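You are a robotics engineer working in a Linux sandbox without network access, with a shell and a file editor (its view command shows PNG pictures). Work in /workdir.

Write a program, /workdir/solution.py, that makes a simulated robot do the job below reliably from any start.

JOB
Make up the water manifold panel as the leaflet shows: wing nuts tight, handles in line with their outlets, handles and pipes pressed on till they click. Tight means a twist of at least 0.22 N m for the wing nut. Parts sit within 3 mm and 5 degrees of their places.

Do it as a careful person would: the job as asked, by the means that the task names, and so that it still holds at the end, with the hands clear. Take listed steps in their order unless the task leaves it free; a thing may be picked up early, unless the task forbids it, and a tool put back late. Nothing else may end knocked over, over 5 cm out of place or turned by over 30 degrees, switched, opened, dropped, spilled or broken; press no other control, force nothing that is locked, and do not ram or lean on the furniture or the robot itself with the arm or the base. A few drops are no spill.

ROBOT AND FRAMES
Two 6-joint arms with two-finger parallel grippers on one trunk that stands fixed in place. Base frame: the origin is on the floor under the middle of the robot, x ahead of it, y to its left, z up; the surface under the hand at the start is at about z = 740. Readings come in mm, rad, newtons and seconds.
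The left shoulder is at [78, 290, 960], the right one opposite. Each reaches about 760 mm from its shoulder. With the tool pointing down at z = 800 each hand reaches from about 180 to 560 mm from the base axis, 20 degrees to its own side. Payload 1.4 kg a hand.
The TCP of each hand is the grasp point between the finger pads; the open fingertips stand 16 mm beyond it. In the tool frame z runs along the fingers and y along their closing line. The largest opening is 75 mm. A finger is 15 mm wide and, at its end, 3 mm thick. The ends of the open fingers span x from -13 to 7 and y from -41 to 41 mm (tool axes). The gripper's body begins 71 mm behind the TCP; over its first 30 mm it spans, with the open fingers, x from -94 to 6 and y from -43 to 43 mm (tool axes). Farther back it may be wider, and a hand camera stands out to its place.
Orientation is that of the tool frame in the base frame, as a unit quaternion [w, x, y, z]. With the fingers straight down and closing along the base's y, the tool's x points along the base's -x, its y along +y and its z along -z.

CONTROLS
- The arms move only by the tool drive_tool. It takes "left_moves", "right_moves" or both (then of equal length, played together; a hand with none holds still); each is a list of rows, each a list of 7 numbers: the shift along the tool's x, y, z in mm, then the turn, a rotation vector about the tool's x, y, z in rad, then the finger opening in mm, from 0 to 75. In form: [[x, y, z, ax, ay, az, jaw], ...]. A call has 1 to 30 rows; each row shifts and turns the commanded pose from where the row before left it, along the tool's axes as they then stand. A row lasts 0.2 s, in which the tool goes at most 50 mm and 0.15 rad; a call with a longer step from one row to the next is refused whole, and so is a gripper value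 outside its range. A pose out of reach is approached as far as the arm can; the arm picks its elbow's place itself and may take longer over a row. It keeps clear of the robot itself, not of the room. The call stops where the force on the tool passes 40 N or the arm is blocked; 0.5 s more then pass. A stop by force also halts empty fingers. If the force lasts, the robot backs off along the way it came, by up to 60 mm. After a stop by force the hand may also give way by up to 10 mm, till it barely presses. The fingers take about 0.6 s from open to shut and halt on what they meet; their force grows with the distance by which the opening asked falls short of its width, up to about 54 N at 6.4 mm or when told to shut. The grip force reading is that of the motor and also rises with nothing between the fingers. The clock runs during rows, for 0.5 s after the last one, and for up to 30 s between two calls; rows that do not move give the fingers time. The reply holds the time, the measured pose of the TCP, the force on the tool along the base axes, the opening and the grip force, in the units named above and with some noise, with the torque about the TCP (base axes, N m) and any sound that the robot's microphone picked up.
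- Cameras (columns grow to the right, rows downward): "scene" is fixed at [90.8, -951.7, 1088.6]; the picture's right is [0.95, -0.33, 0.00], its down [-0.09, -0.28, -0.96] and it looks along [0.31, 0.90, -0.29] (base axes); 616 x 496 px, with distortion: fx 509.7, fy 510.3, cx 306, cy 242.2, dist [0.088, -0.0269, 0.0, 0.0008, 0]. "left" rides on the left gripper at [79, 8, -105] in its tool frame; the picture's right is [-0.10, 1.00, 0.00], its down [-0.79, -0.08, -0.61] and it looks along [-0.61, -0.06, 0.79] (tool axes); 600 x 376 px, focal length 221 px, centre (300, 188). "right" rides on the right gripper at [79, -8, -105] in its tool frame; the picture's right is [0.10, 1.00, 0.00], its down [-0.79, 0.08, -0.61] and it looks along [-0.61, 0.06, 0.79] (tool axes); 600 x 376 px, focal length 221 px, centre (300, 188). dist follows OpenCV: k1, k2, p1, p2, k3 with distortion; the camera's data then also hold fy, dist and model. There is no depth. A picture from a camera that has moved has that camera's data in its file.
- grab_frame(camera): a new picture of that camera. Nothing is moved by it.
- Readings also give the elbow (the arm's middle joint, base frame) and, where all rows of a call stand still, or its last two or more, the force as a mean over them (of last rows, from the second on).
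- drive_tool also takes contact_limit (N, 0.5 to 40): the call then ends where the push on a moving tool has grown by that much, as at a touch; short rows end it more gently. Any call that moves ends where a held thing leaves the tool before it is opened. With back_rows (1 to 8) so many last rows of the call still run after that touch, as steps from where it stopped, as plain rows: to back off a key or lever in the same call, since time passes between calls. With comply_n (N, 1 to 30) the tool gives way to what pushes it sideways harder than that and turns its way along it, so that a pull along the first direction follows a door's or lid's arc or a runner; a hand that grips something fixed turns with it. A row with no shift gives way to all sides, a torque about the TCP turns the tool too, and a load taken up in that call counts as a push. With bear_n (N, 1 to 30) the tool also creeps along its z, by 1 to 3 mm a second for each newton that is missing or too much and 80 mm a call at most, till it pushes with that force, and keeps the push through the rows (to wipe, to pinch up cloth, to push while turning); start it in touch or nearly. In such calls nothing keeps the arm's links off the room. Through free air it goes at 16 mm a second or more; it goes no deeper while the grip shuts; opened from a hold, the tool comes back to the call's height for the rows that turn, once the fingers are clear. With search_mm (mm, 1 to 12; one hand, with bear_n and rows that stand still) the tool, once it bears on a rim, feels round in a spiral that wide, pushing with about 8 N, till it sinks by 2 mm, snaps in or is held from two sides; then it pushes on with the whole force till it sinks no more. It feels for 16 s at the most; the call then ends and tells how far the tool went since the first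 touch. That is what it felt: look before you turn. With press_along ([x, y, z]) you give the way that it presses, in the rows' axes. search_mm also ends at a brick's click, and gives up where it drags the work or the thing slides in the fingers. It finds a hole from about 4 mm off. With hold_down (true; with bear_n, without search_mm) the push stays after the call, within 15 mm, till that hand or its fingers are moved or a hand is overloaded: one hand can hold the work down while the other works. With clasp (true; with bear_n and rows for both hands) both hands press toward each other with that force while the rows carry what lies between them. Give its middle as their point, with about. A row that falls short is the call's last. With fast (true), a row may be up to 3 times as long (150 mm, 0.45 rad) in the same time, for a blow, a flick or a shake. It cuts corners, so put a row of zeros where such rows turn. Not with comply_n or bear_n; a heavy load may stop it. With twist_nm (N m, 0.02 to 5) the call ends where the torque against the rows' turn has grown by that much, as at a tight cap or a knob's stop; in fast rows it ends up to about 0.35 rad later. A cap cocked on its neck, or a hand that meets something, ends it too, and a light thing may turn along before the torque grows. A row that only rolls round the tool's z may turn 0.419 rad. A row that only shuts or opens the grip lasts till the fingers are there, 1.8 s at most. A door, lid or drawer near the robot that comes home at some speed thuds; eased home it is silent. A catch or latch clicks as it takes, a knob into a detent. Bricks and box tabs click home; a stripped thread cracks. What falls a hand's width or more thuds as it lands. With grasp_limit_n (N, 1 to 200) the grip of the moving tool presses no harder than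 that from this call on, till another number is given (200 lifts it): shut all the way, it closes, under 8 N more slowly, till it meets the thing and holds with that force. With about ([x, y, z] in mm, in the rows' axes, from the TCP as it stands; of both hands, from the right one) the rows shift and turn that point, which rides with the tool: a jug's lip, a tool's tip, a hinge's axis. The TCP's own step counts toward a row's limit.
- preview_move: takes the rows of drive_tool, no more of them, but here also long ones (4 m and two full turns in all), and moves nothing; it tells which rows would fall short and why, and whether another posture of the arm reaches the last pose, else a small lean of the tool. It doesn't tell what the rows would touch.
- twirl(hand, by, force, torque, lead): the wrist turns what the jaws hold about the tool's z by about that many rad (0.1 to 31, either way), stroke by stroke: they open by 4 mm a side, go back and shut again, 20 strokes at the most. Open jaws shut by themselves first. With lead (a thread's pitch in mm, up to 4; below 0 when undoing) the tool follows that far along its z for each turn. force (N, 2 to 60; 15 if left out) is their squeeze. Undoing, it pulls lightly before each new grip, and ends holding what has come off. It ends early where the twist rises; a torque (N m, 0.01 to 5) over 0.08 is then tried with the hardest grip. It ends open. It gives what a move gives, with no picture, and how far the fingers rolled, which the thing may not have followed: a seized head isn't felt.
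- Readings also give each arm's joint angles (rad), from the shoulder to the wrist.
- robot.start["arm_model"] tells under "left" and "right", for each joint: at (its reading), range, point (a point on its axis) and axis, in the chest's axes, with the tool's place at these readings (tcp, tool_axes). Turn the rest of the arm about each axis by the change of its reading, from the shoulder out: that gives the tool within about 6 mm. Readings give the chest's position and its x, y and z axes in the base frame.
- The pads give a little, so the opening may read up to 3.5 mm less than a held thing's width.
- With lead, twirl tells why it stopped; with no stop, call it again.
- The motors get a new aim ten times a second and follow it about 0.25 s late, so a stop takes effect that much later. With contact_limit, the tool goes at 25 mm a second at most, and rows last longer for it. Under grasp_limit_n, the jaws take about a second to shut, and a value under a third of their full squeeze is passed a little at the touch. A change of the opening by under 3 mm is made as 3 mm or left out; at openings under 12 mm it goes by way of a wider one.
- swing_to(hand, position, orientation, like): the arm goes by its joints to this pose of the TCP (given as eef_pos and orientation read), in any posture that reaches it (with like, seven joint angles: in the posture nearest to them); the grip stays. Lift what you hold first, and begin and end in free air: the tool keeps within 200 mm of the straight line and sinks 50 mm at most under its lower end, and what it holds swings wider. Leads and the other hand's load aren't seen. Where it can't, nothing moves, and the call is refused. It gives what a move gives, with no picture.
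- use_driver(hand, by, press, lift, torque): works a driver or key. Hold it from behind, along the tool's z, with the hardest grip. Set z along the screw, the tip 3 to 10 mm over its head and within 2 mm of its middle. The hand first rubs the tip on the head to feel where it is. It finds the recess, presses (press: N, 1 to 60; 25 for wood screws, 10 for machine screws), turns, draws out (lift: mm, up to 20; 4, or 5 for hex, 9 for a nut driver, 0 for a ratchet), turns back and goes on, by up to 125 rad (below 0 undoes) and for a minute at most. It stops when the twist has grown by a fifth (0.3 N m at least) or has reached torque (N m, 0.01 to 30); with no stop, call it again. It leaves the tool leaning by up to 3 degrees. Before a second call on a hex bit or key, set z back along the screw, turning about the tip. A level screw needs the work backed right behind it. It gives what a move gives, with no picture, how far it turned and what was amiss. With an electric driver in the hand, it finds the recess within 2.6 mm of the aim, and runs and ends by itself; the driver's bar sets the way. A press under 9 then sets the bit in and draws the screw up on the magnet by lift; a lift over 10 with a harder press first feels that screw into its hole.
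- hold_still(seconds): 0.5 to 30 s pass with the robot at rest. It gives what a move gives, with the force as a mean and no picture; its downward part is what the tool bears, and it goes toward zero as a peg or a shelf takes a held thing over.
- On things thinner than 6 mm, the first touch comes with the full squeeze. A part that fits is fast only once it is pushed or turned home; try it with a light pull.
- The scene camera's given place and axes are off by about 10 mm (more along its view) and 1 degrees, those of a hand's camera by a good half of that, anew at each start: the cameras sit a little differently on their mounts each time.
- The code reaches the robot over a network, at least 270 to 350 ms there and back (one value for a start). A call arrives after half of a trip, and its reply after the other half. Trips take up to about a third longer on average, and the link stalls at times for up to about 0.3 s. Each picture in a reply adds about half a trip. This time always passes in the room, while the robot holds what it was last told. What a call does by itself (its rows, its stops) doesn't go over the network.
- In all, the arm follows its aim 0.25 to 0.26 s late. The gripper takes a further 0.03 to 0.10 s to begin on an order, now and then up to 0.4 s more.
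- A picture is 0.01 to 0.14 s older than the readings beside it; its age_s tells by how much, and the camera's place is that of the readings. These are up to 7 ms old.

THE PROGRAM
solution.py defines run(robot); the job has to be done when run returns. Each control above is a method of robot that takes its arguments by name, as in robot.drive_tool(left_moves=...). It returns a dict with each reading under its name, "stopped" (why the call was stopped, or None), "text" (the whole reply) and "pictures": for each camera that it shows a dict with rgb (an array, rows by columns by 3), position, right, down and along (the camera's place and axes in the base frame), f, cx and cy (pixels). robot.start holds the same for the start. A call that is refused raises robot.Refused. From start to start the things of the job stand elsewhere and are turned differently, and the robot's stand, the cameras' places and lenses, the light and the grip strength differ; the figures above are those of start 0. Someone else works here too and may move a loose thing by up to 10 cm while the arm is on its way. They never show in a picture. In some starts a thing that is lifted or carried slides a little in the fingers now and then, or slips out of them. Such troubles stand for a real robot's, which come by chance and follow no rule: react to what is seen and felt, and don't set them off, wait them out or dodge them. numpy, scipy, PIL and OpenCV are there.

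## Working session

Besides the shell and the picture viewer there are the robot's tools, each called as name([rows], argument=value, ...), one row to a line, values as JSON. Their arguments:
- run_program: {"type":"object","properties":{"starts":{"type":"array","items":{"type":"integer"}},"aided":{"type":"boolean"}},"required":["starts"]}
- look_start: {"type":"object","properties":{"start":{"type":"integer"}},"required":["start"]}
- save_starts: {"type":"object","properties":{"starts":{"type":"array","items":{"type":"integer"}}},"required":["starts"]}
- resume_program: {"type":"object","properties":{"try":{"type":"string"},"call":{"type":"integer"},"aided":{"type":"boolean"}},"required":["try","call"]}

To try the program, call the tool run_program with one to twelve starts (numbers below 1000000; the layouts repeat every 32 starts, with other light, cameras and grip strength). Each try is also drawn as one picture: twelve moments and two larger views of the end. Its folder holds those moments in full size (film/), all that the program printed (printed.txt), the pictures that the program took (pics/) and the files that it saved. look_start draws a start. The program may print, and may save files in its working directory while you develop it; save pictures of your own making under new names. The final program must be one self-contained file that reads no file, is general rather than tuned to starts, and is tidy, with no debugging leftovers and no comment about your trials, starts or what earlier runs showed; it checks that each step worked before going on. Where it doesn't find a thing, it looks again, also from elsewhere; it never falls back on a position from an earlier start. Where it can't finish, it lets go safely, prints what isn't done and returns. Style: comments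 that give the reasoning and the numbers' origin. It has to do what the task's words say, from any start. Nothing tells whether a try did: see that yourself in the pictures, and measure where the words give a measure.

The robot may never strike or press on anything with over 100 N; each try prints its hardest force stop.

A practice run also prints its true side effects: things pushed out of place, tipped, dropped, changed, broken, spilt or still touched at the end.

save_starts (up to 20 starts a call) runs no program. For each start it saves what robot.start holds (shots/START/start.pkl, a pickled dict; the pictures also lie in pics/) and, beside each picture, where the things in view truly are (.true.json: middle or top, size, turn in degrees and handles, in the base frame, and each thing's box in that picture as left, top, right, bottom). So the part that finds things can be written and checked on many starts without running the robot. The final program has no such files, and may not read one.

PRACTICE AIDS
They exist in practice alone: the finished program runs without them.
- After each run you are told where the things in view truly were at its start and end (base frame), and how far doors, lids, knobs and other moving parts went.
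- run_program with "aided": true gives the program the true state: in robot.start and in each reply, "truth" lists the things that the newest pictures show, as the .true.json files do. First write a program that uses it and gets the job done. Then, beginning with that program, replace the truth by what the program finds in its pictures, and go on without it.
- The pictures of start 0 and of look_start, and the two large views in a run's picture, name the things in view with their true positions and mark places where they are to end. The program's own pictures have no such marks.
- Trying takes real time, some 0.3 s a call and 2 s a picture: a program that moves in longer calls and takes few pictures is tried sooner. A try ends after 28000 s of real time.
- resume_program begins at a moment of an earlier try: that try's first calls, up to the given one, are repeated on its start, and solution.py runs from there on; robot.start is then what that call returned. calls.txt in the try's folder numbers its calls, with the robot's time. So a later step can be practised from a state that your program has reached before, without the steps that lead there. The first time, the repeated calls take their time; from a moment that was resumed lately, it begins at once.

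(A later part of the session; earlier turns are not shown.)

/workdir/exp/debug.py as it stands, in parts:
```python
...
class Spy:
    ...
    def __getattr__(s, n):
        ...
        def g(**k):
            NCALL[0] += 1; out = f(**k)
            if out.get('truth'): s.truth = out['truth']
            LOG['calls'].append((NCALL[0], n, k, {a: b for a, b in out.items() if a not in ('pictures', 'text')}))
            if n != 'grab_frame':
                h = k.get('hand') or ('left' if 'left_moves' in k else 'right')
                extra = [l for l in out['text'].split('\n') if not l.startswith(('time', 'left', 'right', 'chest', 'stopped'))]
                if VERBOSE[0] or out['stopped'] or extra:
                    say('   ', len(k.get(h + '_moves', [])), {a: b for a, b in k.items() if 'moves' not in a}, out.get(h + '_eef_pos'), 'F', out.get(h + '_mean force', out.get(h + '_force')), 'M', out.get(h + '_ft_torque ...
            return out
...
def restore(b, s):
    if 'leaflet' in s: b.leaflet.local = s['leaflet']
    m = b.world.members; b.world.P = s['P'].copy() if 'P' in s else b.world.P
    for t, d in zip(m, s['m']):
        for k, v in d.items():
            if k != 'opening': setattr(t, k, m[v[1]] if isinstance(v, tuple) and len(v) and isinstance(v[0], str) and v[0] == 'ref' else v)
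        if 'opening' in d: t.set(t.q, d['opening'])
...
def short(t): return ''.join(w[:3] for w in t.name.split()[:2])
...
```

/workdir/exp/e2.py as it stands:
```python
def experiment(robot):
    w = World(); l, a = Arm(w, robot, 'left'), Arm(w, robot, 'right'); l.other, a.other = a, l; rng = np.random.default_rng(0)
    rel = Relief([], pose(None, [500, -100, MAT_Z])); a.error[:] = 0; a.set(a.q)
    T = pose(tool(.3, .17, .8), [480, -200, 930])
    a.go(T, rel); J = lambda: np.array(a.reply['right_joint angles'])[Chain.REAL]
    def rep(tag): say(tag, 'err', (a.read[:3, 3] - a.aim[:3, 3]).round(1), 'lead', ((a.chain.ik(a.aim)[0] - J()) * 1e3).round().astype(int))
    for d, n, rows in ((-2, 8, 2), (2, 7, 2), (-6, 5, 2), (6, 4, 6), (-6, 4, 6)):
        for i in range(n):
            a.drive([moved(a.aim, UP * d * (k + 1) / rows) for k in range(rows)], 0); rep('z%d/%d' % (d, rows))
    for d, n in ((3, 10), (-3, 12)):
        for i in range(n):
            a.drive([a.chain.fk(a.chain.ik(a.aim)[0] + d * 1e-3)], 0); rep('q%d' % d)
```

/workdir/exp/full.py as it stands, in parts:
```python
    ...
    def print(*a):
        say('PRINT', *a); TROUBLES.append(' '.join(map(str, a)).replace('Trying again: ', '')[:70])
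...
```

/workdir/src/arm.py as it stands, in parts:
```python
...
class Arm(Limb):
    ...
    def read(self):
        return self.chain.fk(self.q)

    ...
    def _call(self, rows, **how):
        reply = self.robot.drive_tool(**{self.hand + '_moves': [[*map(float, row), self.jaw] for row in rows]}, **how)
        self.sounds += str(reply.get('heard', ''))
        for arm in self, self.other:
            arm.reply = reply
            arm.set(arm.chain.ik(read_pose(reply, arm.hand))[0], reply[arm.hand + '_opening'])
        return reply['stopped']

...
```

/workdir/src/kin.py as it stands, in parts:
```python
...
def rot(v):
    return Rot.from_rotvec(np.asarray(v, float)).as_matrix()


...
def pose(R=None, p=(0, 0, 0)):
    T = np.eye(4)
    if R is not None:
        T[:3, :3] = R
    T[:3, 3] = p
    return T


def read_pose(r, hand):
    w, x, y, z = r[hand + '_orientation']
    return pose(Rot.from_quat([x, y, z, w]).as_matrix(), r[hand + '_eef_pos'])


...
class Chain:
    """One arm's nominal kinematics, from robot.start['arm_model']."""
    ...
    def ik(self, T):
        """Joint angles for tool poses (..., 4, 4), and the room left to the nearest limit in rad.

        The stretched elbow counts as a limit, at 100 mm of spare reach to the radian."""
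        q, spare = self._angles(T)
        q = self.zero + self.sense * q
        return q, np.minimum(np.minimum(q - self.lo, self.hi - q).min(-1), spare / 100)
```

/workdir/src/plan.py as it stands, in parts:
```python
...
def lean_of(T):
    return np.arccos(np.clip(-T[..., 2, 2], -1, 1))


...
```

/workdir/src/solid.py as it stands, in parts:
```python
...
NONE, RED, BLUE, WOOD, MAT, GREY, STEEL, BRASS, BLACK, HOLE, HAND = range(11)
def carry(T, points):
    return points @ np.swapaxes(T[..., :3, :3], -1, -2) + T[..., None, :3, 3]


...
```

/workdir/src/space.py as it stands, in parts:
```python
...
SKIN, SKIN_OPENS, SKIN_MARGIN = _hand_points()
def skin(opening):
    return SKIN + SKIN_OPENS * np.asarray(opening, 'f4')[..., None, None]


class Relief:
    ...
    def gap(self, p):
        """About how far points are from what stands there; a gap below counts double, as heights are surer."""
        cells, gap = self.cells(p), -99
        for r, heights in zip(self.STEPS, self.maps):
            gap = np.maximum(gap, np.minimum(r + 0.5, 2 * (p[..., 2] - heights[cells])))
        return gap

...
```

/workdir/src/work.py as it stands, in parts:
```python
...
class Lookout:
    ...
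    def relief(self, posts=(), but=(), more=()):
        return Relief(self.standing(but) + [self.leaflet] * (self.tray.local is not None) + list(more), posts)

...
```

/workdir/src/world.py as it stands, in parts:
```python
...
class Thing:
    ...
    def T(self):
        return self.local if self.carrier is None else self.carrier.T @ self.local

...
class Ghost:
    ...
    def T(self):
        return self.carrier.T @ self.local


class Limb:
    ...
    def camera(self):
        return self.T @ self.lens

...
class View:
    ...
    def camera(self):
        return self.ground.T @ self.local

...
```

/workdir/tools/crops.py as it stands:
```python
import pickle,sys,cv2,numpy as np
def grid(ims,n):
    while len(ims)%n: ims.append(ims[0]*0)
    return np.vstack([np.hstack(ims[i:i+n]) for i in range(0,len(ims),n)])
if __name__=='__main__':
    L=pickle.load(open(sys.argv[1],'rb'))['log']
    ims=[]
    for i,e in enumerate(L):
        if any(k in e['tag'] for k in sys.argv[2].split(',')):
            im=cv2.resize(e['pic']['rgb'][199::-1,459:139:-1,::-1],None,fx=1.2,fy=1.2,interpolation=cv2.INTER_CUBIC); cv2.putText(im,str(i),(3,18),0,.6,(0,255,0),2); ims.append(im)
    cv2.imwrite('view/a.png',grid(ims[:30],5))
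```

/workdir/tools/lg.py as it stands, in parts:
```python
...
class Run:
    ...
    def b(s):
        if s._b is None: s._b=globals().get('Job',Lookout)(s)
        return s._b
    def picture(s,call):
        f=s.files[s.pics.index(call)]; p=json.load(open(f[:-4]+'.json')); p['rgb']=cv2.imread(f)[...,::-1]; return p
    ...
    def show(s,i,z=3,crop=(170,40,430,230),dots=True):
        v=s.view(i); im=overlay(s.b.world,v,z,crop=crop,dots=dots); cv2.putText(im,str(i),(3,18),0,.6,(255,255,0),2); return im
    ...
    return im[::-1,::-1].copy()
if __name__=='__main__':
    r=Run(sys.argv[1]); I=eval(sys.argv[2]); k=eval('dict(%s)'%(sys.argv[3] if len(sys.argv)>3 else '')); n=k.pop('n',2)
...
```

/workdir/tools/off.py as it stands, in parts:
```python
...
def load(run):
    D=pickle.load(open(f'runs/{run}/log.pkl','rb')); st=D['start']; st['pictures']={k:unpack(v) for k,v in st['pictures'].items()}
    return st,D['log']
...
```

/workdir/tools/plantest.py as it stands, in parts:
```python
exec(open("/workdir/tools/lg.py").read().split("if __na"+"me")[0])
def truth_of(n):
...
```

View /workdir/view/a.png

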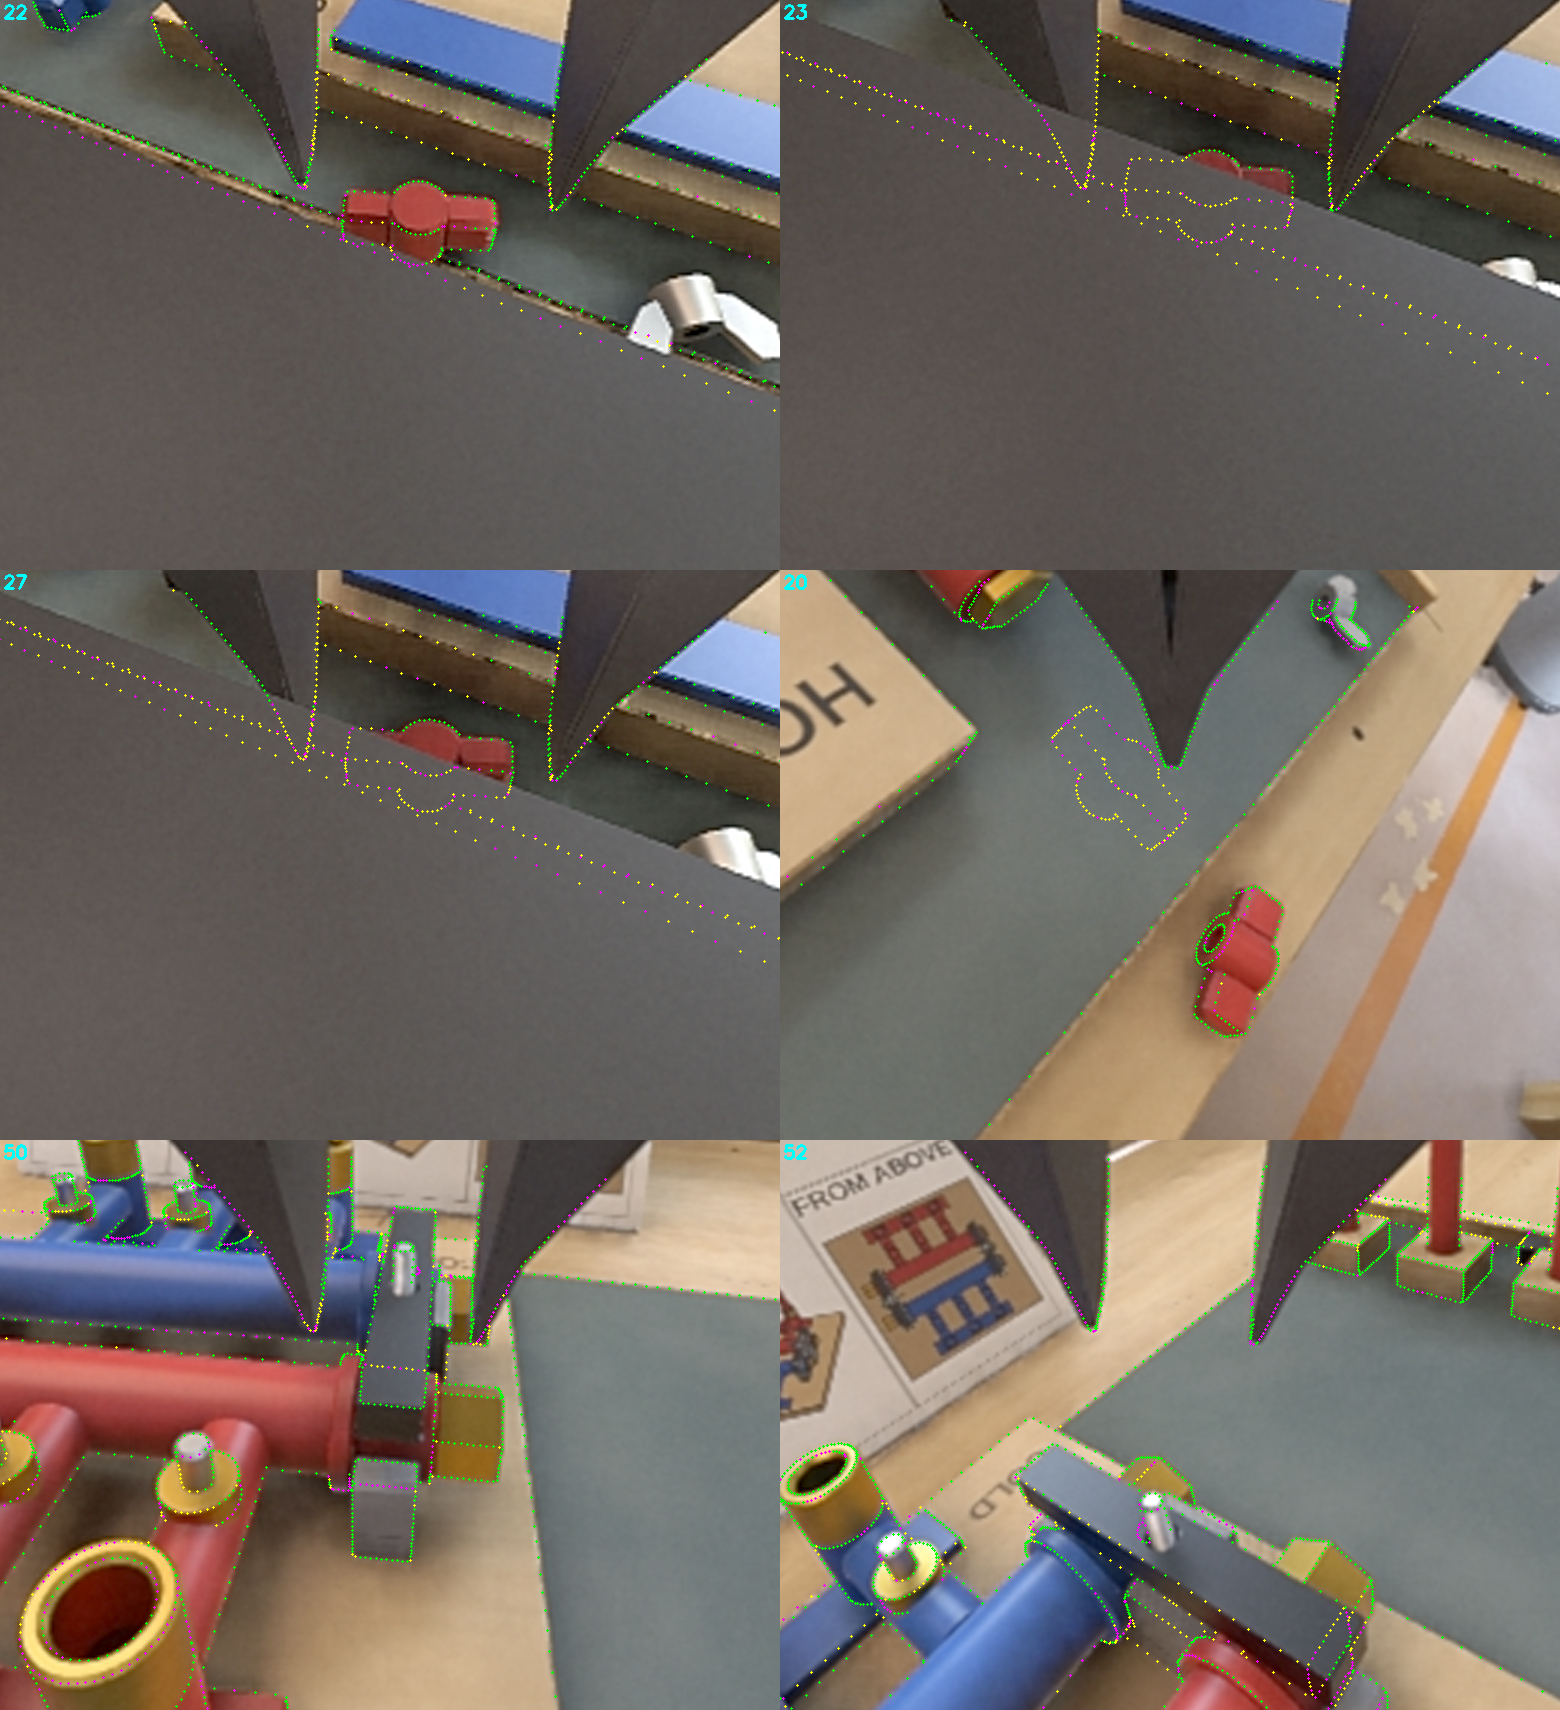

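```bash
cd /workdir && cat > /tmp/v.py <<'E'
exec(open('/workdir/tools/lg.py').read().split("if __name__")[0])
a=Run('020_start0')
cs=[c for c in a.pics if 31<c<53]
ims=[]
for c in cs[:8]:
    im=np.ascontiguousarray(a.picture(c)['rgb'][::-1,::-1,::-1]); im=cv2.resize(im,None,fx=.65,fy=.65); cv2.putText(im,str(c),(3,18),0,.6,(255,255,0),2); ims.append(im)
for i in 44,45,46,19:
    ims.append(cv2.resize(a.show(i,z=1,crop=None),None,fx=.65,fy=.65))
cv2.imwrite('view/a.png',grid(ims,4))
for c in a.L['calls']:
    if 149<c[0]<159 and c[1]=='drive_tool':
        h='left' if 'left_moves' in c[2] else 'right'; r=c[3]
        print(c[0],h,len(c[2][h+'_moves']),r['time'],r[h+'_eef_pos'],r[h+'_force'],r[h+'_joint angles'],r[h+'_elbow'], r['right_eef_pos'])
E
OMP_NUM_THREADS=1 python3 /tmp/v.py; sed -n 1,60p src/find.py
```

```text
150 left 30 405.1 [453.2, 157.6, 819.2] [-4.3, 6.1, 25.4] [0.239, 0.714, 0.0, 1.506, 0.895, 1.059, -1.227] [246.9, 254.1, 1159.0] [161.6, -471.2, 1003.3]
151 left 1 406.2 [453.2, 157.7, 819.2] [-4.2, 7.2, 25.4] [0.239, 0.714, 0.0, 1.506, 0.895, 1.061, -1.23] [247.2, 254.1, 1160.1] [161.6, -471.2, 1003.3]
153 left 12 411.2 [481.5, 131.9, 782.6] [0.6, 0.8, -0.4] [0.279, 0.794, 0.0, 1.529, 0.665, 1.054, -1.265] [260.2, 243.1, 1144.9] [161.4, -471.0, 1003.4]
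155 left 9 415.6 [483.8, 125.7, 776.6] [1.2, -0.6, 0.4] [0.293, 0.815, 0.0, 1.517, 0.646, 1.063, -1.246] [263.1, 238.8, 1141.0] [161.6, -470.8, 1003.5]
156 left 2 417.1 [479.6, 126.1, 776.4] [4.4, 0.7, 1.7] [0.293, 0.815, 0.0, 1.518, 0.661, 1.059, -1.243] [263.1, 238.8, 1141.0] [161.6, -470.8, 1003.5]
157 left 9 419.8 [483.4, 126.4, 805.2] [0.5, -0.2, -6.7] [0.291, 0.763, 0.0, 1.487, 0.73, 1.065, -1.243] [254.0, 242.0, 1150.8] [161.6, -470.8, 1003.5]


# ---------------------------------------------------------------- finding things

def colour_mask(view, colour):
    a, b = np.moveaxis(tint(cv2.GaussianBlur(view.rgb, (0, 0), 0.7) * view.limb.balance), -1, 0)
    return {RED: (a > 0.17) & (a > 0.9 * b), BLUE: (b < -0.13) & (a < -0.02), WOOD: b > 0.1}[colour]


def blobs(mask, least):
    count, labels, stats, _ = cv2.connectedComponentsWithStats(mask.astype('u1'))
    return [np.argwhere(labels == k)[:, ::-1].astype(float) for k in range(1, count) if stats[k, 4] >= least]


def ground(view, uv, z):
    """Where the pixels' rays meet a level plane."""
    C = view.limb.camera
    rays = view.rays(uv) @ C[:3, :3].T
    return C[:3, 3] + rays * (z - C[2, 3]) / np.minimum(rays[..., 2:], -0.05)


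def find_strips(view):
    """The middles of the panel's hot and cold strips: two parallel 150 x 26 mm patches, 216 mm apart."""
    strips = {}
    for colour in (RED, BLUE):
        strips[colour] = []
        for uv in blobs(colour_mask(view, colour), 80):
            corners = cv2.boxPoints(cv2.minAreaRect(ground(view, uv, BOARD_Z + 4)[:, :2].astype('f4')))
            short, long = sorted([corners[1] - corners[0], corners[2] - corners[1]], key=np.linalg.norm)
            sizes = np.linalg.norm([long, short], axis=1)
            if 115 < sizes[0] < 200 and 15 < sizes[1] < 50 and view.inside(uv, 1).all():
                strips[colour].append((np.append(corners.mean(0), BOARD_Z + 4), np.append(unit(long), 0)))
    pairs = [(abs(np.linalg.norm(a - b) - 216) / 55 + abs(u @ unit(a - b)) / 0.3 + abs(v @ unit(a - b)) / 0.3, a, b)
             for a, u in strips[RED] for b, v in strips[BLUE]]
    misfit, hot, cold = min(pairs, key=lambda pair: pair[0], default=(9, None, None))
    return (hot, cold) if misfit < 1.8 else None


def pin(world, view, thing, local, seen, sigma):
    """Draws points of a thing toward the lines of sight through where they seem to be."""
    limb = view.limb
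    sights = unit(carry(inv(limb.camera), np.array(seen)))
    A, J, miss = thing.jacobian() - limb.jacobian(camera=True), [], []
    for p, sight in zip(carry(thing.T, np.array(local, float)), sights @ limb.camera[:3, :3].T):
        across = np.eye(3) - np.outer(sight, sight)
        J.append(np.c_[np.cross(p, across), across] @ A)
        miss.append(across @ (limb.camera[:3, 3] - p))
    world.measure(np.vstack(J), np.concatenate(miss), sigma)


def slopes(rgb):
    """The picture's gradients as a tensor (uu, uv, vv) of trace 1, and how much of an edge each pixel is."""
    smooth = cv2.GaussianBlur(rgb, (0, 0), 0.7)
    u, v = (cv2.Sobel(smooth, cv2.CV_32F, *order, scale=1 / 8) for order in ((1, 0), (0, 1)))
    tensor = np.array([u * u, u * v, v * v]).sum(3)
    size = tensor[0] + tensor[2] + 1e-6
    return tensor / size, size / (size + (2 + 0.025 * smooth.sum(2)) ** 2), size / cv2.dilate(size, None)


def clues(views, things, stuff, points):
```

View /workdir/view/a.png

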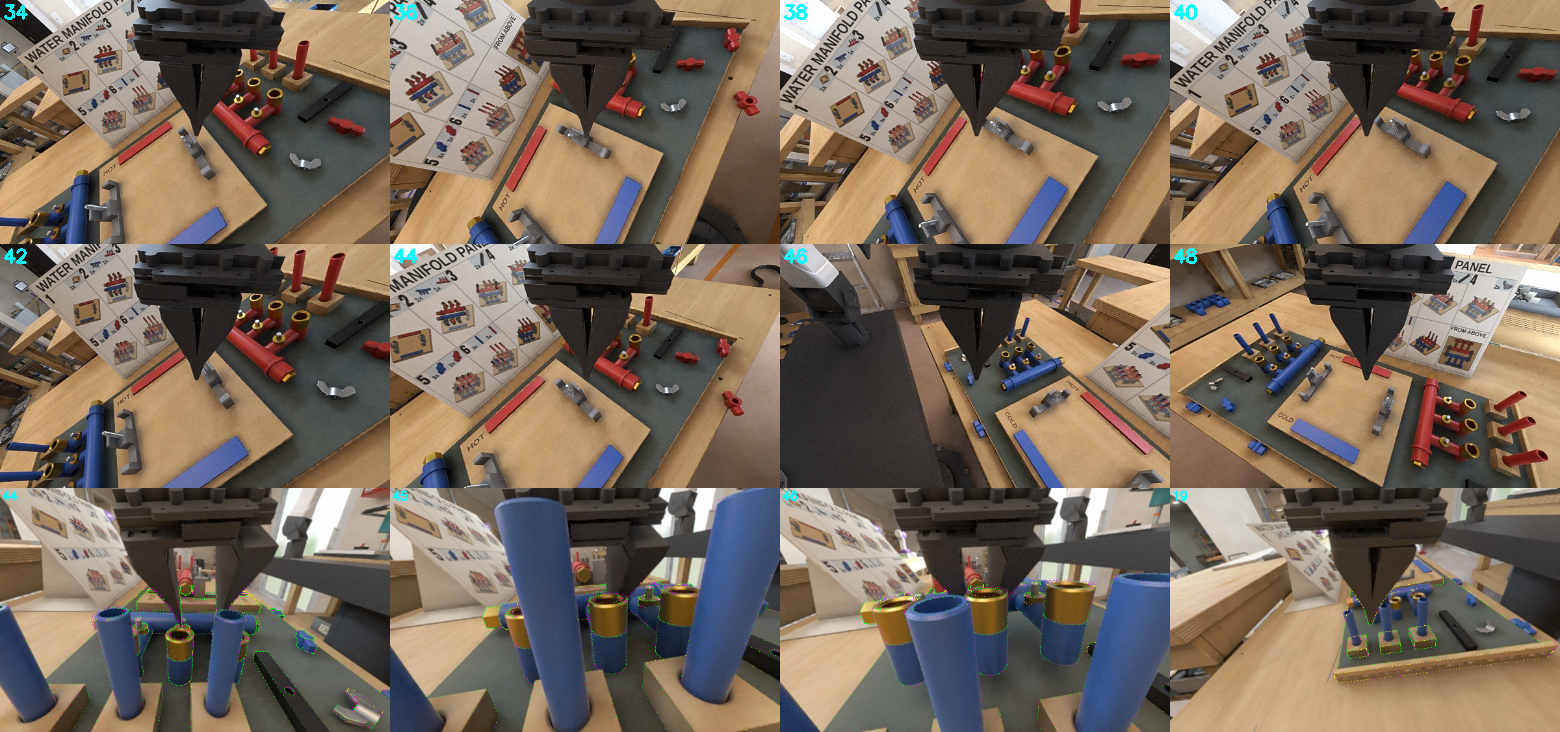

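```bash
cd /workdir && sed -n 60,227p src/find.py; cat > /tmp/v.py <<'E'
exec(open('/workdir/tools/lg.py').read().split("if __name__")[0])
for n in 0,2,5,28:
    a=Run('020_start%d'%n) if n!=2 else Run('020_start2/../020_start2')
    s=pickle.load(open(a.dir+'/mark_01.pkl','rb')); restore(a.b,s)
    print(n,[(short(p),None if p.local is None else (inv(a.b.tray.T)@np.r_[p.middle,1])[:2].round().astype(int).tolist()) for p in a.b.parts if 'pipe' in p.name or p.local is None])
E
OMP_NUM_THREADS=1 python3 /tmp/v.py
```

```text
def clues(views, things, stuff, points):
    """How much the pictures show at each point that the known things don't explain: that colour, or for grey stuff any edges."""
    total, count = np.zeros((2,) + points.shape[:-1])
    for view in views:
        C, size = view.camera, view.size // 4
        uv = np.mgrid[:size[1], :size[0]][::-1].reshape(2, -1).T * 4 + 1.5
        _, seen, normal, _ = cast(things + view.fingers, C[:3, 3], view.rays(uv) @ C[:3, :3].T)
        seen, upward = seen.reshape(size[::-1]).astype('u1'), normal[:, 2].reshape(size[::-1]) > 0.9
        if stuff in (RED, BLUE):
            sign, known = colour_mask(view, stuff), np.isin(seen, (stuff, HAND))
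        elif stuff == WOOD:
            sign, known = colour_mask(view, stuff), seen != NONE
        else:
            sign = slopes(view.floats)[1] ** 2
            known = (seen != NONE) & ~(np.isin(seen, (MAT, WOOD)) & upward) | (cv2.dilate(seen, None) != seen)
            if stuff == BLACK:   # at least its sides are darker than the mat
                light = view.floats.sum(2)
                sign *= 0.3 + (cv2.erode(light, np.ones((5, 5))) < 0.6 * np.median(np.append(light[2::4, 2::4][seen == MAT], 0)))
        known = cv2.dilate(known.astype('u1'), None)
        p = carry(inv(C), points)
        uv = view.project(p)
        inside = view.inside(uv, 4) & (p[..., 2] > 40)
        u, v = np.moveaxis(np.rint(uv).astype(int) * inside[..., None], -1, 0)
        weight = inside * (known[v // 4, u // 4] == 0) * (250 / np.linalg.norm(p, axis=-1)) ** 4
        total, count = total + weight * sign[v, u], count + weight
    return total / (count + 0.1)


class Pattern:
    """A shape's visible edges as seen from all sides, so that many poses can be tried at once."""
    SIDES, SAMPLES = 260, 56

    def __init__(self, shape):
        self.shape, self.own = shape, shape.stuff[0]
        k = np.arange(self.SIDES) + 0.5
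        z, a = 1 - 2 * k / self.SIDES, k * np.pi * (3 - 5 ** 0.5)
        self.sides = np.c_[np.sqrt(1 - z * z) * np.cos(a), np.sqrt(1 - z * z) * np.sin(a), z]
        self.rows, self.length = np.zeros((self.SIDES, self.SAMPLES, 7), 'f4'), np.zeros(self.SIDES)

    def _learn(self, side):
        shape = self.shape
        eye = shape.middle + self.sides[side] * (170 + shape.radius)
        p, run = np.moveaxis(shape.edges[shape.outline(eye), :2], 1, 0)
        across = np.cross(run, unit(p - eye))
        length = np.linalg.norm(across, axis=1) + 1e-9
        step = 0.5 * across / length[:, None]
        depth, stuff, normal = (a.reshape(3, len(p), -1) for a in shape.cast(eye, unit(np.vstack([p, p - step, p + step]) - eye)))
        border, crease = (stuff[1] != stuff[2])[:, 0], (normal[1] * normal[2]).sum(1) < 0.5
        weight = np.cumsum(length * np.where(border, 1, 0.3 * crease) * (depth[0, :, 0] > np.linalg.norm(p - eye, axis=1) - 0.5))
        inner = (stuff[1:] == self.own)[..., 0]
        rows = np.c_[p, run * np.where(inner[1], -1, 1)[:, None], border & inner.any(0)]
        self.rows[side] = rows[np.searchsorted(weight, (np.arange(self.SAMPLES) + 0.5) / self.SAMPLES * weight[-1])]
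        self.length[side] = weight[-1]

    def seen_from(self, eyes):
        """For each eye: samples (point, way along the edge, whether the own stuff ends there) and their length."""
        side = ((eyes - self.shape.middle) @ self.sides.T).argmax(1)
        for k in np.unique(side[self.length[side] == 0]):
            self._learn(k)
        return self.rows[side], self.length[side]


class Patch:
    """The piece of a picture round a point, as tables of how well an edge of each direction fits at each pixel."""
    WAYS, WIDTHS = 16, (3.5, 2.2, 1.3, 0.7)

    def __init__(self, view, pattern, point, reach, things):
        self.pattern, self.from_base = pattern, inv(view.camera)
        p = carry(self.from_base, point[None])[0]
        self.distance = np.linalg.norm(p)
        pixels = view.f * self.distance / p[2] ** 2   # to the mm, at the most
        scale = min(1, 70 / (pixels * pattern.shape.radius))
        half = int((pattern.shape.radius + reach) * pixels * scale) + 6
        self.f, self.centre = view.f * scale, (view.centre - view.project(p)) * scale + half
        grid = np.mgrid[:2 * half + 1, :2 * half + 1][::-1].transpose(1, 2, 0)
        uv = ((grid - self.centre) / scale + view.centre).astype('f4')
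        rgb = cv2.GaussianBlur(view.floats, (0, 0), 0.5 / scale) if scale < 0.8 else view.floats
        rgb = cv2.remap(rgb, uv, None, cv2.INTER_CUBIC, borderMode=cv2.BORDER_REPLICATE).clip(0)
        tensor, edge, ridge = slopes(rgb)
        # What stands in front of the point's level hides it; there a pose is neither right nor wrong.
        C, coarse = view.camera, uv[::3, ::3]
        rays = view.rays(coarse.reshape(-1, 2)) @ C[:3, :3].T
        depth, stuff = cast(things + view.fingers, C[:3, 3], rays)[:2]
        hidden = (np.minimum(depth, 1e4) * rays[:, 2] + C[2, 3] > point[2] + 4) & (depth < self.distance + 10) | (stuff == HAND)
        hidden = cv2.dilate(hidden.reshape(coarse.shape[:2]).astype('u1'), np.ones((2, 2)))
        self.open = (hidden[grid[..., 1] // 3, grid[..., 0] // 3] == 0) & view.inside(uv)
        self.open[[0, -1]] = self.open[:, [0, -1]] = False
        usual = np.array(TINTS[pattern.own], 'f4')
        off = (tint(cv2.GaussianBlur(rgb, (0, 0), 0.7) * view.limb.balance) - usual[:2]) / usual[2:]
        suits = (0.08 + np.exp(-0.5 * (off ** 2).sum(2))).clip(0, 0.5) / 0.5
        tables = []
        for a in np.arange(self.WAYS) * 2 * np.pi / self.WAYS:
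            c, s = np.cos(a), np.sin(a)
            plain = edge * ridge ** 0.5 * (tensor[0] * c * c + 2 * tensor[1] * c * s + tensor[2] * s * s) ** 4
            inner, outer = (np.roll(suits, (k * round(2.2 * s), k * round(2.2 * c)), (0, 1)) for k in (1, -1))
            tables += [plain, plain * inner * (1 - 0.6 * outer * (pattern.own in (RED, BLUE)))]
        tables = np.stack(tables, -1).astype('f4')
        self.tables = [cv2.GaussianBlur(cv2.dilate(tables, np.ones((2 * int(w) + 1,) * 2)), (0, 0), 0.5 + w / 2.5) for w in self.WIDTHS]

    def match(self, T, level):
        """For each pose: the mean fit of its edges where they are in sight, and their length in mm."""
        A = (self.from_base @ T).astype('f4')
        rows, length = self.pattern.seen_from(-np.einsum('nji,nj->ni', A[:, :3, :3], A[:, :3, 3]))
        p, run = carry(A, rows[..., :3]), rows[..., 3:6] @ A[:, :3, :3].transpose(0, 2, 1)
        flat = p[..., :2] / np.maximum(p[..., 2:], 1)
        run = run[..., :2] - flat * run[..., 2:]
        way = np.rint(np.arctan2(-run[..., 0], run[..., 1]) * (self.WAYS / 2 / np.pi)).astype('i4') % self.WAYS
        u, v = np.moveaxis(np.rint(flat * self.f + self.centre).astype('i4').clip(0, len(self.open) - 1), -1, 0)
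        seen = self.open[v, u]
        fit = self.tables[level][v, u, 2 * way + rows[..., 6].astype('i4')]
        return (fit * seen).sum(1) / seen.sum(1).clip(1), length * seen.mean(1)


class Search:
    """Finds a part's pose near a point: random poses, the best of them varied in ever smaller steps."""
    CHANCE = 0.2   # the fit that edges reach by luck

    def __init__(self, views, kind, point, reach, things):
        self.kind, self.point, self.reach = kind, point, reach
        patches = []
        for view in views:
            p = carry(inv(view.camera), point[None])[0]
            if p[2] > 50 and view.inside(view.project(p), 4):
                patches.append((np.linalg.norm(p) ** 2 / p[2], view))
        patches = [Patch(view, kind.pattern, point, reach, things) for _, view in sorted(patches, key=lambda pair: pair[0])[:4]]
        self.patches = sorted(patches, key=lambda patch: -patch.open.mean() * patch.f / patch.distance)[:3]

    def merit(self, T, level):
        return sum((fit - self.CHANCE) * length for fit, length in (patch.match(T, level) for patch in self.patches))

    def share(self, T):
        fit, length = np.array([patch.match(T[None], 2) for patch in self.patches]).reshape(-1, 2).T
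        return fit @ length / max(length.sum(), 6 * self.kind.shape.radius)

    def _vary(self, T, free, size):
        """Copies of poses, turned about the vertical and shifted; the free ones in all six ways."""
        shape = self.kind.shape
        step = DICE.normal(size=(len(T), 6)) * size * DICE.uniform(0.3, 1.3, (len(T), 1))
        step[:, [0, 1, 5]] *= np.where(free[:, None], 1, [0, 0, 0.15])
        R, middle = rot(step[:, :3] * 1.3 / shape.radius) @ T[:, :3, :3], carry(T, shape.middle[None])[:, 0]
        return poses(R, middle + step[:, 3:] - R @ shape.middle)

    def refine(self, T, free, first=0):
        """The best pose that these lead to, and whether it is a free one."""
        pixel = min(patch.distance / patch.f for patch in self.patches)
        for level, keep, brood in ((0, 90, 20), (1, 50, 30), (1, 30, 40), (2, 20, 50), (2, 14, 60), (3, 10, 80), (3, 6, 80))[first:]:
            merit = self.merit(T, level)
            best = np.argsort(-merit * np.where(free, 0.9, 1))[:keep]   # a free pose has more ways to fit by luck
            T, free = T[best], free[best]
            young = self._vary(np.repeat(T, brood, 0), np.repeat(free, brood), 0.9 * Patch.WIDTHS[level] * pixel)
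            young[::brood] = T
            T = young[self.merit(young, level).reshape(-1, brood).argmax(1) + brood * np.arange(len(T))]
            if keep == 30:   # a part that looks much the same either way up must be tried both ways
                T, free = np.concatenate([T, T[:10] @ self.kind.flip]), np.r_[free, free[:10]]
        best = (self.merit(T, 3) * np.where(free, 0.9, 1)).argmax()
        return T[best], free[best]

    def lying(self, relief, count=5000):
        """The best pose that rests on what is there: as on a plane, or at any tilt where the ground has a step."""
        shape = self.kind.shape
        xy = self.point[:2] + DICE.normal(size=(count, 2)) * self.reach / 2.2
        R = spin(UP, DICE.uniform(0, 2 * np.pi, count)) @ np.array(self.kind.rests)[DICE.integers(len(self.kind.rests), size=count), :3, :3]
        heights = relief.top(xy[:200] + DICE.normal(size=(200, 2)) * min(shape.radius / 3, 8))
        free = (np.ptp(heights) > 5) & (np.arange(count) % 2 == 0)
        R = rot(DICE.normal(size=(count, 3)) * [1, 1, 0] * min(12 / shape.radius, 0.5) * free[:, None]) @ R
        p = (shape.hull - shape.middle).astype('f4') @ R.transpose(0, 2, 1).astype('f4')
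        z = (relief.top(xy[:, None] + 0.88 * p[..., :2]) - p[..., 2]).max(1)
        return self.refine(poses(R, np.c_[xy, z] - R @ shape.middle), free)
0 [('redpip', [5, -346]), ('redpip', [65, -346]), ('redpip', [125, -346]), ('blupip', [5, 346]), ('blupip', [65, 346]), ('blupip', [125, 346])]
2 [('redpip', [5, -346]), ('redpip', [65, -346]), ('redpip', [125, -346]), ('blupip', [5, 346]), ('blupip', [65, 346]), ('blupip', [125, 346]), ('winnut', None)]
5 [('redpip', [5, -346]), ('redpip', [65, -346]), ('redpip', [125, -346]), ('blupip', [5, 346]), ('blupip', [65, 346]), ('blupip', [125, 346])]
28 [('redpip', [5, -346]), ('redpip', [65, -346]), ('redpip', [125, -346]), ('blupip', [5, 346]), ('blupip', [65, 346]), ('blupip', [125, 346])]
```

```bash
cd /workdir && cat > /tmp/v.py <<'E'
exec(open('/workdir/tools/lg.py').read().split("if __name__")[0])
a=Run('020_start0')
ims=[]
for i in 43,44,45,46:
    ims.append(a.show(i,z=2,crop=(100,0,500,376))); b=a.b
    print(i,[(inv(b.tray.T)@np.r_[p.middle,1])[:3].round().astype(int).tolist() for p in b.pipes[BLUE]], [round(v[0],2) for k,v in a.L['views'][i]['report'].items() if 'pipe' in b.world.members[k].name])
    arm=b.arms[0]; R=b.relief(); pts=carry(arm.T,skin(arm.opening)); g=R.gap(pts)/SKIN_MARGIN; k=g.argmin(); print(arm.T[:3,3],np.degrees(lean_of(arm.T)),arm.camera[:3,3],g.min(),SKIN[k], 'cam in tray',(inv(b.tray.T)@arm.camera)[:3,3])
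cv2.imwrite('view/a.png',grid(ims,2))
E
OMP_NUM_THREADS=1 python3 /tmp/v.py
```

```text
43 [[5, 346, 45], [66, 346, 45], [125, 346, 45]] [np.float64(0.93), np.float64(0.9), np.float64(0.76)]
[508.73  79.64 913.06] 14.795350814550533 [ 457.46    4.29 1007.16] 1.9444444444444444 [  -5.    0. -135.] cam in tray [ 14.82 143.35 253.31]
44 [[5, 346, 45], [65, 346, 45], [125, 346, 45]] [np.float64(0.77), np.float64(0.39), np.float64(0.68)]
[459.04 154.35 823.62] 28.94875468505582 [472.42 274.22 875.05] 1.0328079091787004 [ 5.5  1.5 15.5] cam in tray [ 27.94 413.31 121.2 ]
45 [[5, 346, 45], [65, 346, 45], [125, 346, 45]] [np.float64(0.56), np.float64(0.68), np.float64(0.89)]
[486.51 128.23 784.4 ] 30.765671145693656 [502.34 248.93 833.22] -27.941073856153682 [ 1.8 -0.2 13. ] cam in tray [ 58.06 387.77  79.37]
46 [[5, 346, 45], [65, 346, 45], [125, 346, 45]] [np.float64(0.83), np.float64(0.67), np.float64(0.75)]
[487.87 121.87 805.65] 30.434991552254925 [502.96 242.44 855.22] 1.9444444444444444 [  -5.    0. -135.] cam in tray [ 58.78 381.18 101.36]
```

View /workdir/view/a.png

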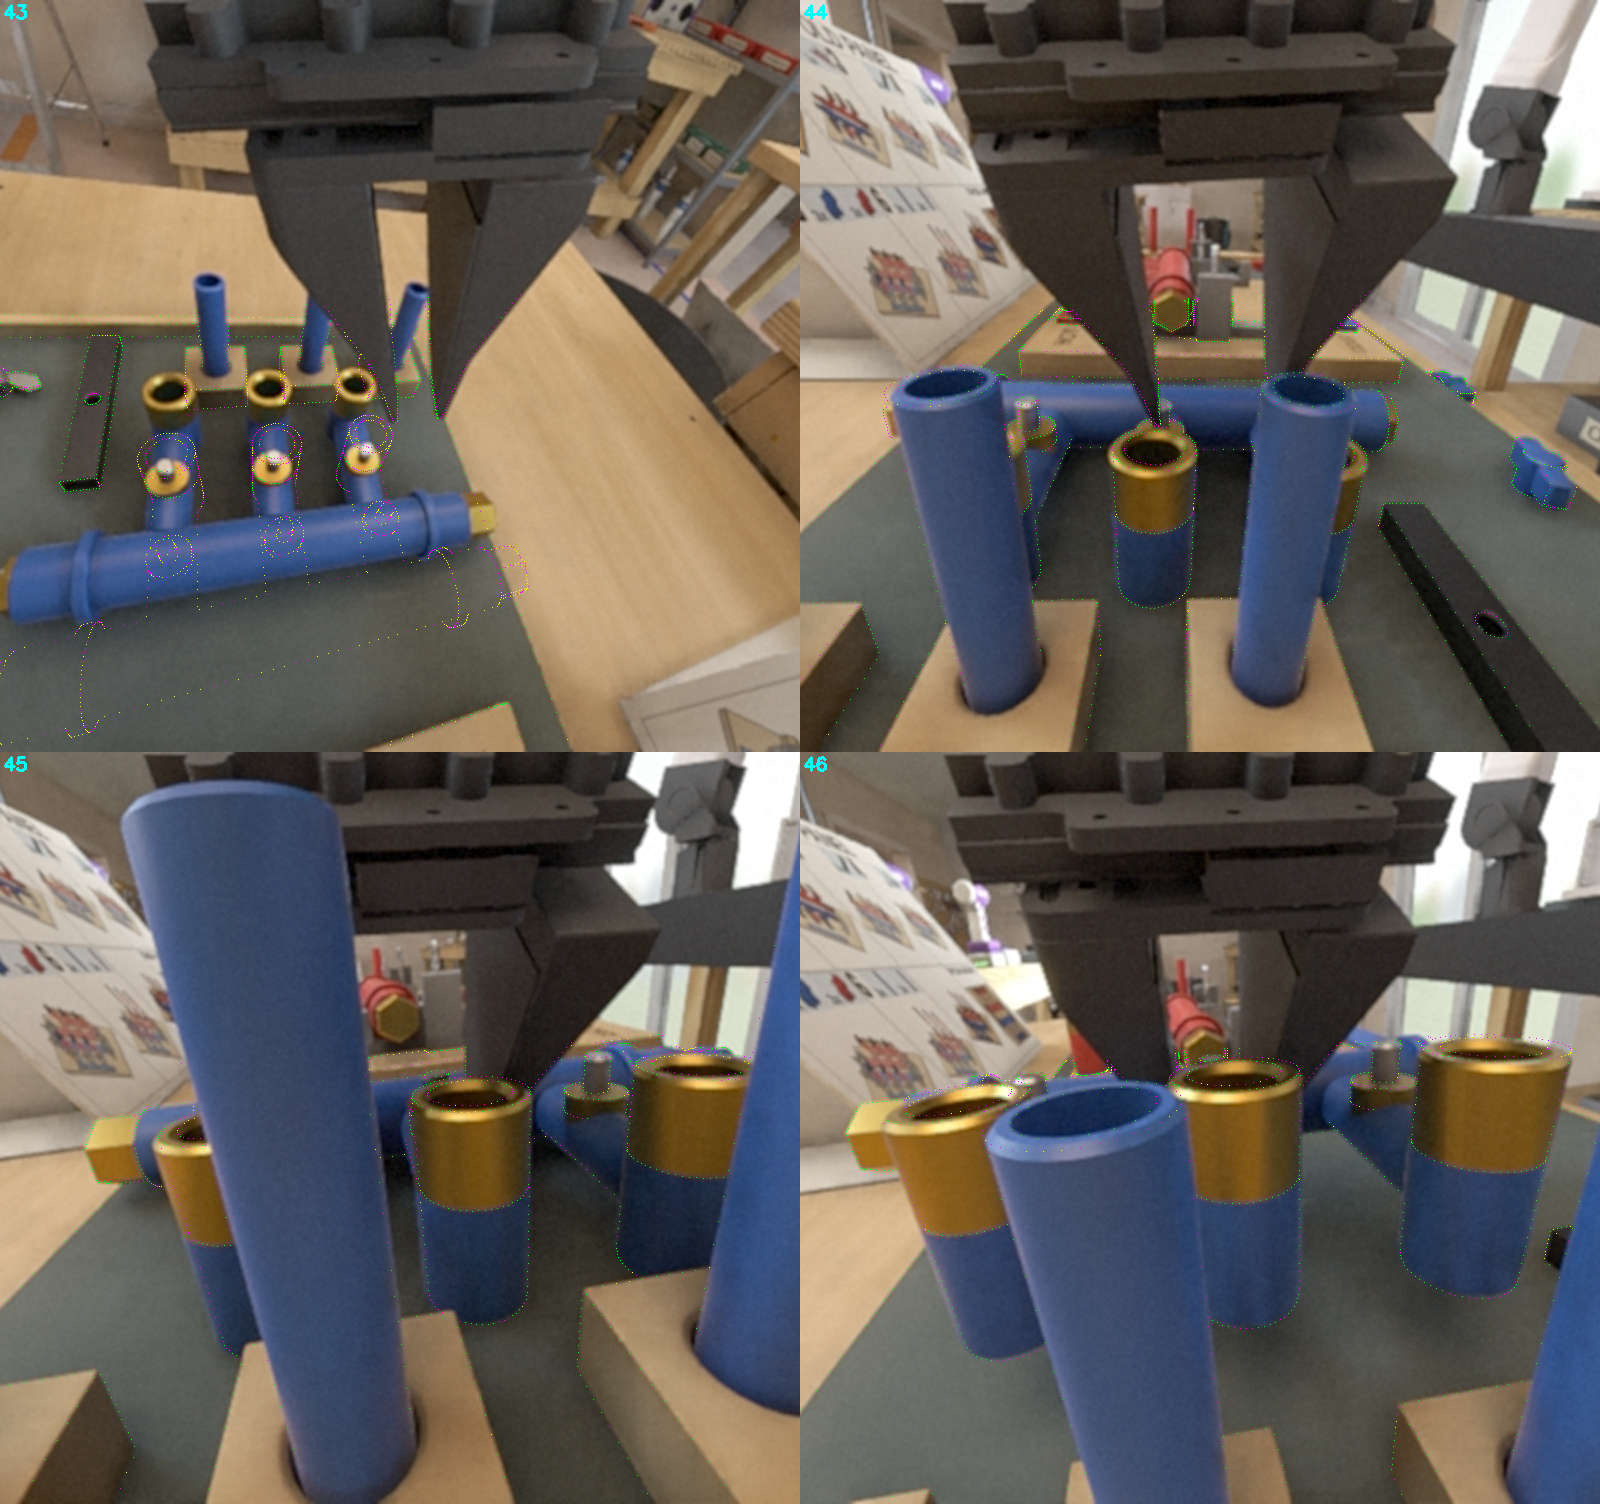

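```bash
cd /workdir && cat > /tmp/v.py <<'E'
exec(open('/workdir/tools/lg.py').read().split("if __name__")[0])
for n in '0','2/../020_start2','5','28':
    a=Run('020_start'+n)
    for h in 'left','right':
        ch=Chain(a.start,h); C=read_pose(a.start,h); out=[]; valid=True
        for c in a.L['calls']:
            if c[1]!='drive_tool' or h+'_moves' not in c[2]: continue
            rows=np.array(c[2][h+'_moves']); r=c[3]
            for row in rows: C=C@pose(rot(row[3:6]),row[:3])
            R=read_pose(r,h)
            if r['stopped']: valid=False; break
            if len(rows)>=9 and abs(rows[-1,:6]).max()>0 and abs(rows[-1,:3]).max()<12 and len(rows)<30:
                q=ch.ik(R)[0]; out.append(np.r_[c[0],len(rows),(ch.ik(C)[0]-q)*1000,C[:3,3]-R[:3,3],r[h+'_opening'],abs(np.array(r[h+'_force'])).max()])
        if len(out)>3:
            out=np.array(out); ok=out[(out[:,-1]<11)]
            print(n,h,len(out),'mean',ok[:,2:11].mean(0).round(1),'sd',ok[:,2:11].std(0).round(1))
            if n in('2/../020_start2',) and h=='right': print(out[:34].round(1))
E
OMP_NUM_THREADS=1 python3 /tmp/v.py
```

```text
0 left 15 mean [-0.6 -0.7 -5.5 -0.5  4.2  0.1  2.3 -1.   1.6] sd [ 1.5  4.8  7.7 12.   6.9  5.1  2.9  1.5  1.2]
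0 right 39 mean [ 4.3 -0.8  1.3 -1.7  0.6  0.5 -0.8  1.7 -0.4] sd [3.2 4.8 6.5 7.9 3.7 5.4 1.6 1.1 2. ]
2/../020_start2 right 7 mean [-1.   0.5 -6.2  1.9 -1.4 -2.3  1.4 -0.6  0.8] sd [2.1 3.  5.2 3.9 2.1 3.5 0.7 1.  0.4]
[[  1.   13.   -4.5  -2.2   1.5  -7.2  -5.4  -9.7   0.3  -1.4  -0.1  74.9   2.4]
 [ 56.    9.    1.4  -0.1  -4.    2.8  -0.9  -1.7   0.8   0.7   0.6  55.4   2.9]
 [ 68.    9.   -1.6  -3.2  -3.4   4.2   0.    2.5   1.    0.3   1.1  55.4   1.6]
 [ 70.    9.   -0.9  -1.1  -4.8   1.5   0.5  -1.5   1.9   0.6   0.7  55.4   3.7]
 [ 76.   10.    2.2   0.5  -5.4   2.9  -3.1   0.2   1.8  -0.4   1.   39.    3.6]
 [ 83.    9.   -2.7   4.9 -14.8   5.1  -2.   -4.    2.3  -2.    1.3  36.3   3.7]
 [ 85.    9.   -1.    4.9 -12.3   4.    1.2  -1.6   1.9  -1.6   0.8  36.3   4.3]]
5 right 40 mean [ 0.4 -1.3  0.1 -1.9  0.7  1.2  0.6  0.1  0.7] sd [1.6 2.8 5.  6.1 3.6 3.5 2.  1.  1.5]
28 left 20 mean [ -0.4   0.2 -13.   10.    0.7  -0.3  -0.1  -2.1   3.7] sd [ 3.8  3.6 29.1 35.4  9.5  7.2  2.9  1.3  7.6]
28 right 22 mean [  0.6  -3.6 -35.6  37.6   1.3  -2.7   1.1   0.3  10.8] sd [ 1.8 13.6 38.4 38.9  5.3  6.2  1.4  1.  10.7]
```

```bash
cd /workdir && cat src/kin.py | sed -n 1,100p
```

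```text
def unit(v):
    v = np.asarray(v, float)
    return v / np.linalg.norm(v, axis=-1, keepdims=True)


def rot(v):
    return Rot.from_rotvec(np.asarray(v, float)).as_matrix()


def rotvec(R):
    return Rot.from_matrix(R).as_rotvec()


def pose(R=None, p=(0, 0, 0)):
    T = np.eye(4)
    if R is not None:
        T[:3, :3] = R
    T[:3, 3] = p
    return T


def read_pose(r, hand):
    w, x, y, z = r[hand + '_orientation']
    return pose(Rot.from_quat([x, y, z, w]).as_matrix(), r[hand + '_eef_pos'])


DOWN = np.diag([-1., 1, -1])
UP = np.array([0., 0, 1])


def spin(axis, angle):
    """Rotation matrices about one unit axis (Rodrigues), for any shape of angles."""
    K = np.cross(np.eye(3), axis)
    a = np.asarray(angle, float)[..., None, None]
    return np.eye(3) + np.sin(a) * K + (1 - np.cos(a)) * (K @ K)


class Chain:
    """One arm's nominal kinematics, from robot.start['arm_model']."""
    REAL = [0, 1, 3, 4, 5, 6]   # the model's third joint has no range

    def __init__(self, start, hand):
        m = start['arm_model'][hand]
        chest = np.array(start['chest position'], float)
        self.at = np.array(m['at'])[self.REAL]
        self.lo, self.hi = np.array(m['range'])[self.REAL].T
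        self.point = np.array(m['point'])[self.REAL] + chest
        self.axis = unit(np.array(m['axis'])[self.REAL])
        self.home = pose(Rot.from_matrix(np.array(m['tool_axes']).T).as_matrix(), m['tcp'] + chest)
        P, A = self.point, self.axis
        wrist = P[5] + A[5] * ((P[4] - P[5]) @ A[5])
        self.wrist = (inv(self.home) @ np.append(wrist, 1))[:3]
        self.links = np.linalg.norm([P[2] - P[1], P[3] - P[2], wrist - P[3]], axis=1)
        self.shoulder = np.linalg.norm((P[1] - P[0])[:2]), P[1, 2]
        radial = np.cross(A[1], UP)
        self.sense = np.sign([A[0, 2], 1, 1, 1, A[4] @ radial, A[5] @ self.home[:3, 2]])
        self.zero = self.at - self.sense * self._angles(self.home)[0]

    def frames(self, q):
        """The motion of each link from the model's posture, for joint angles (..., 6)."""
        q = np.asarray(q, float)
        T, out = np.eye(4), []
        for j in range(6):
            S = np.zeros(q.shape[:-1] + (4, 4))
            S[..., :3, :3] = R = spin(self.axis[j], q[..., j] - self.at[j])
            S[..., :3, 3] = self.point[j] - R @ self.point[j]
            S[..., 3, 3] = 1
            T = T @ S
            out.append(T)
        return out

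    def fk(self, q):
        return self.frames(q)[-1] @ self.home

    def _angles(self, T):
        R, p = T[..., :3, :3], T[..., :3, 3]
        w = p + R @ self.wrist - self.point[0] * [1, 1, 0]
        az = np.arctan2(w[..., 1], w[..., 0])
        out = np.stack([np.cos(az), np.sin(az), 0 * az], -1)
        side = np.cross(UP, out)
        sx, sy, sz = np.moveaxis(np.einsum('...i,...ij->...j', side, R), -1, 0)
        pitch = np.pi - np.arctan2((R[..., 2] * out).sum(-1), -R[..., 2, 2])
        a, b, c = self.links
        r = np.hypot(w[..., 0], w[..., 1]) - self.shoulder[0] - c * np.sin(pitch)
        h = w[..., 2] - self.shoulder[1] - c * np.cos(pitch)
        span = np.hypot(r, h)
        bend = np.arccos(np.clip((span ** 2 - a * a - b * b) / (2 * a * b), -1, 1))
        lift = np.arctan2(r, h) - np.arctan2(b * np.sin(bend), a + b * np.cos(bend))
        q = [az, lift, bend, pitch - lift - bend, np.arcsin(np.clip(sz, -1, 1)), np.arctan2(sx, sy)]
        return np.stack(q, -1), a + b - span

    def ik(self, T):
        """Joint angles for tool poses (..., 4, 4), and the room left to the nearest limit in rad.

        The stretched elbow counts as a limit, at 100 mm of spare reach to the radian."""
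        q, spare = self._angles(T)
        q = self.zero + self.sense * q
        return q, np.minimum(np.minimum(q - self.lo, self.hi - q).min(-1), spare / 100)
```

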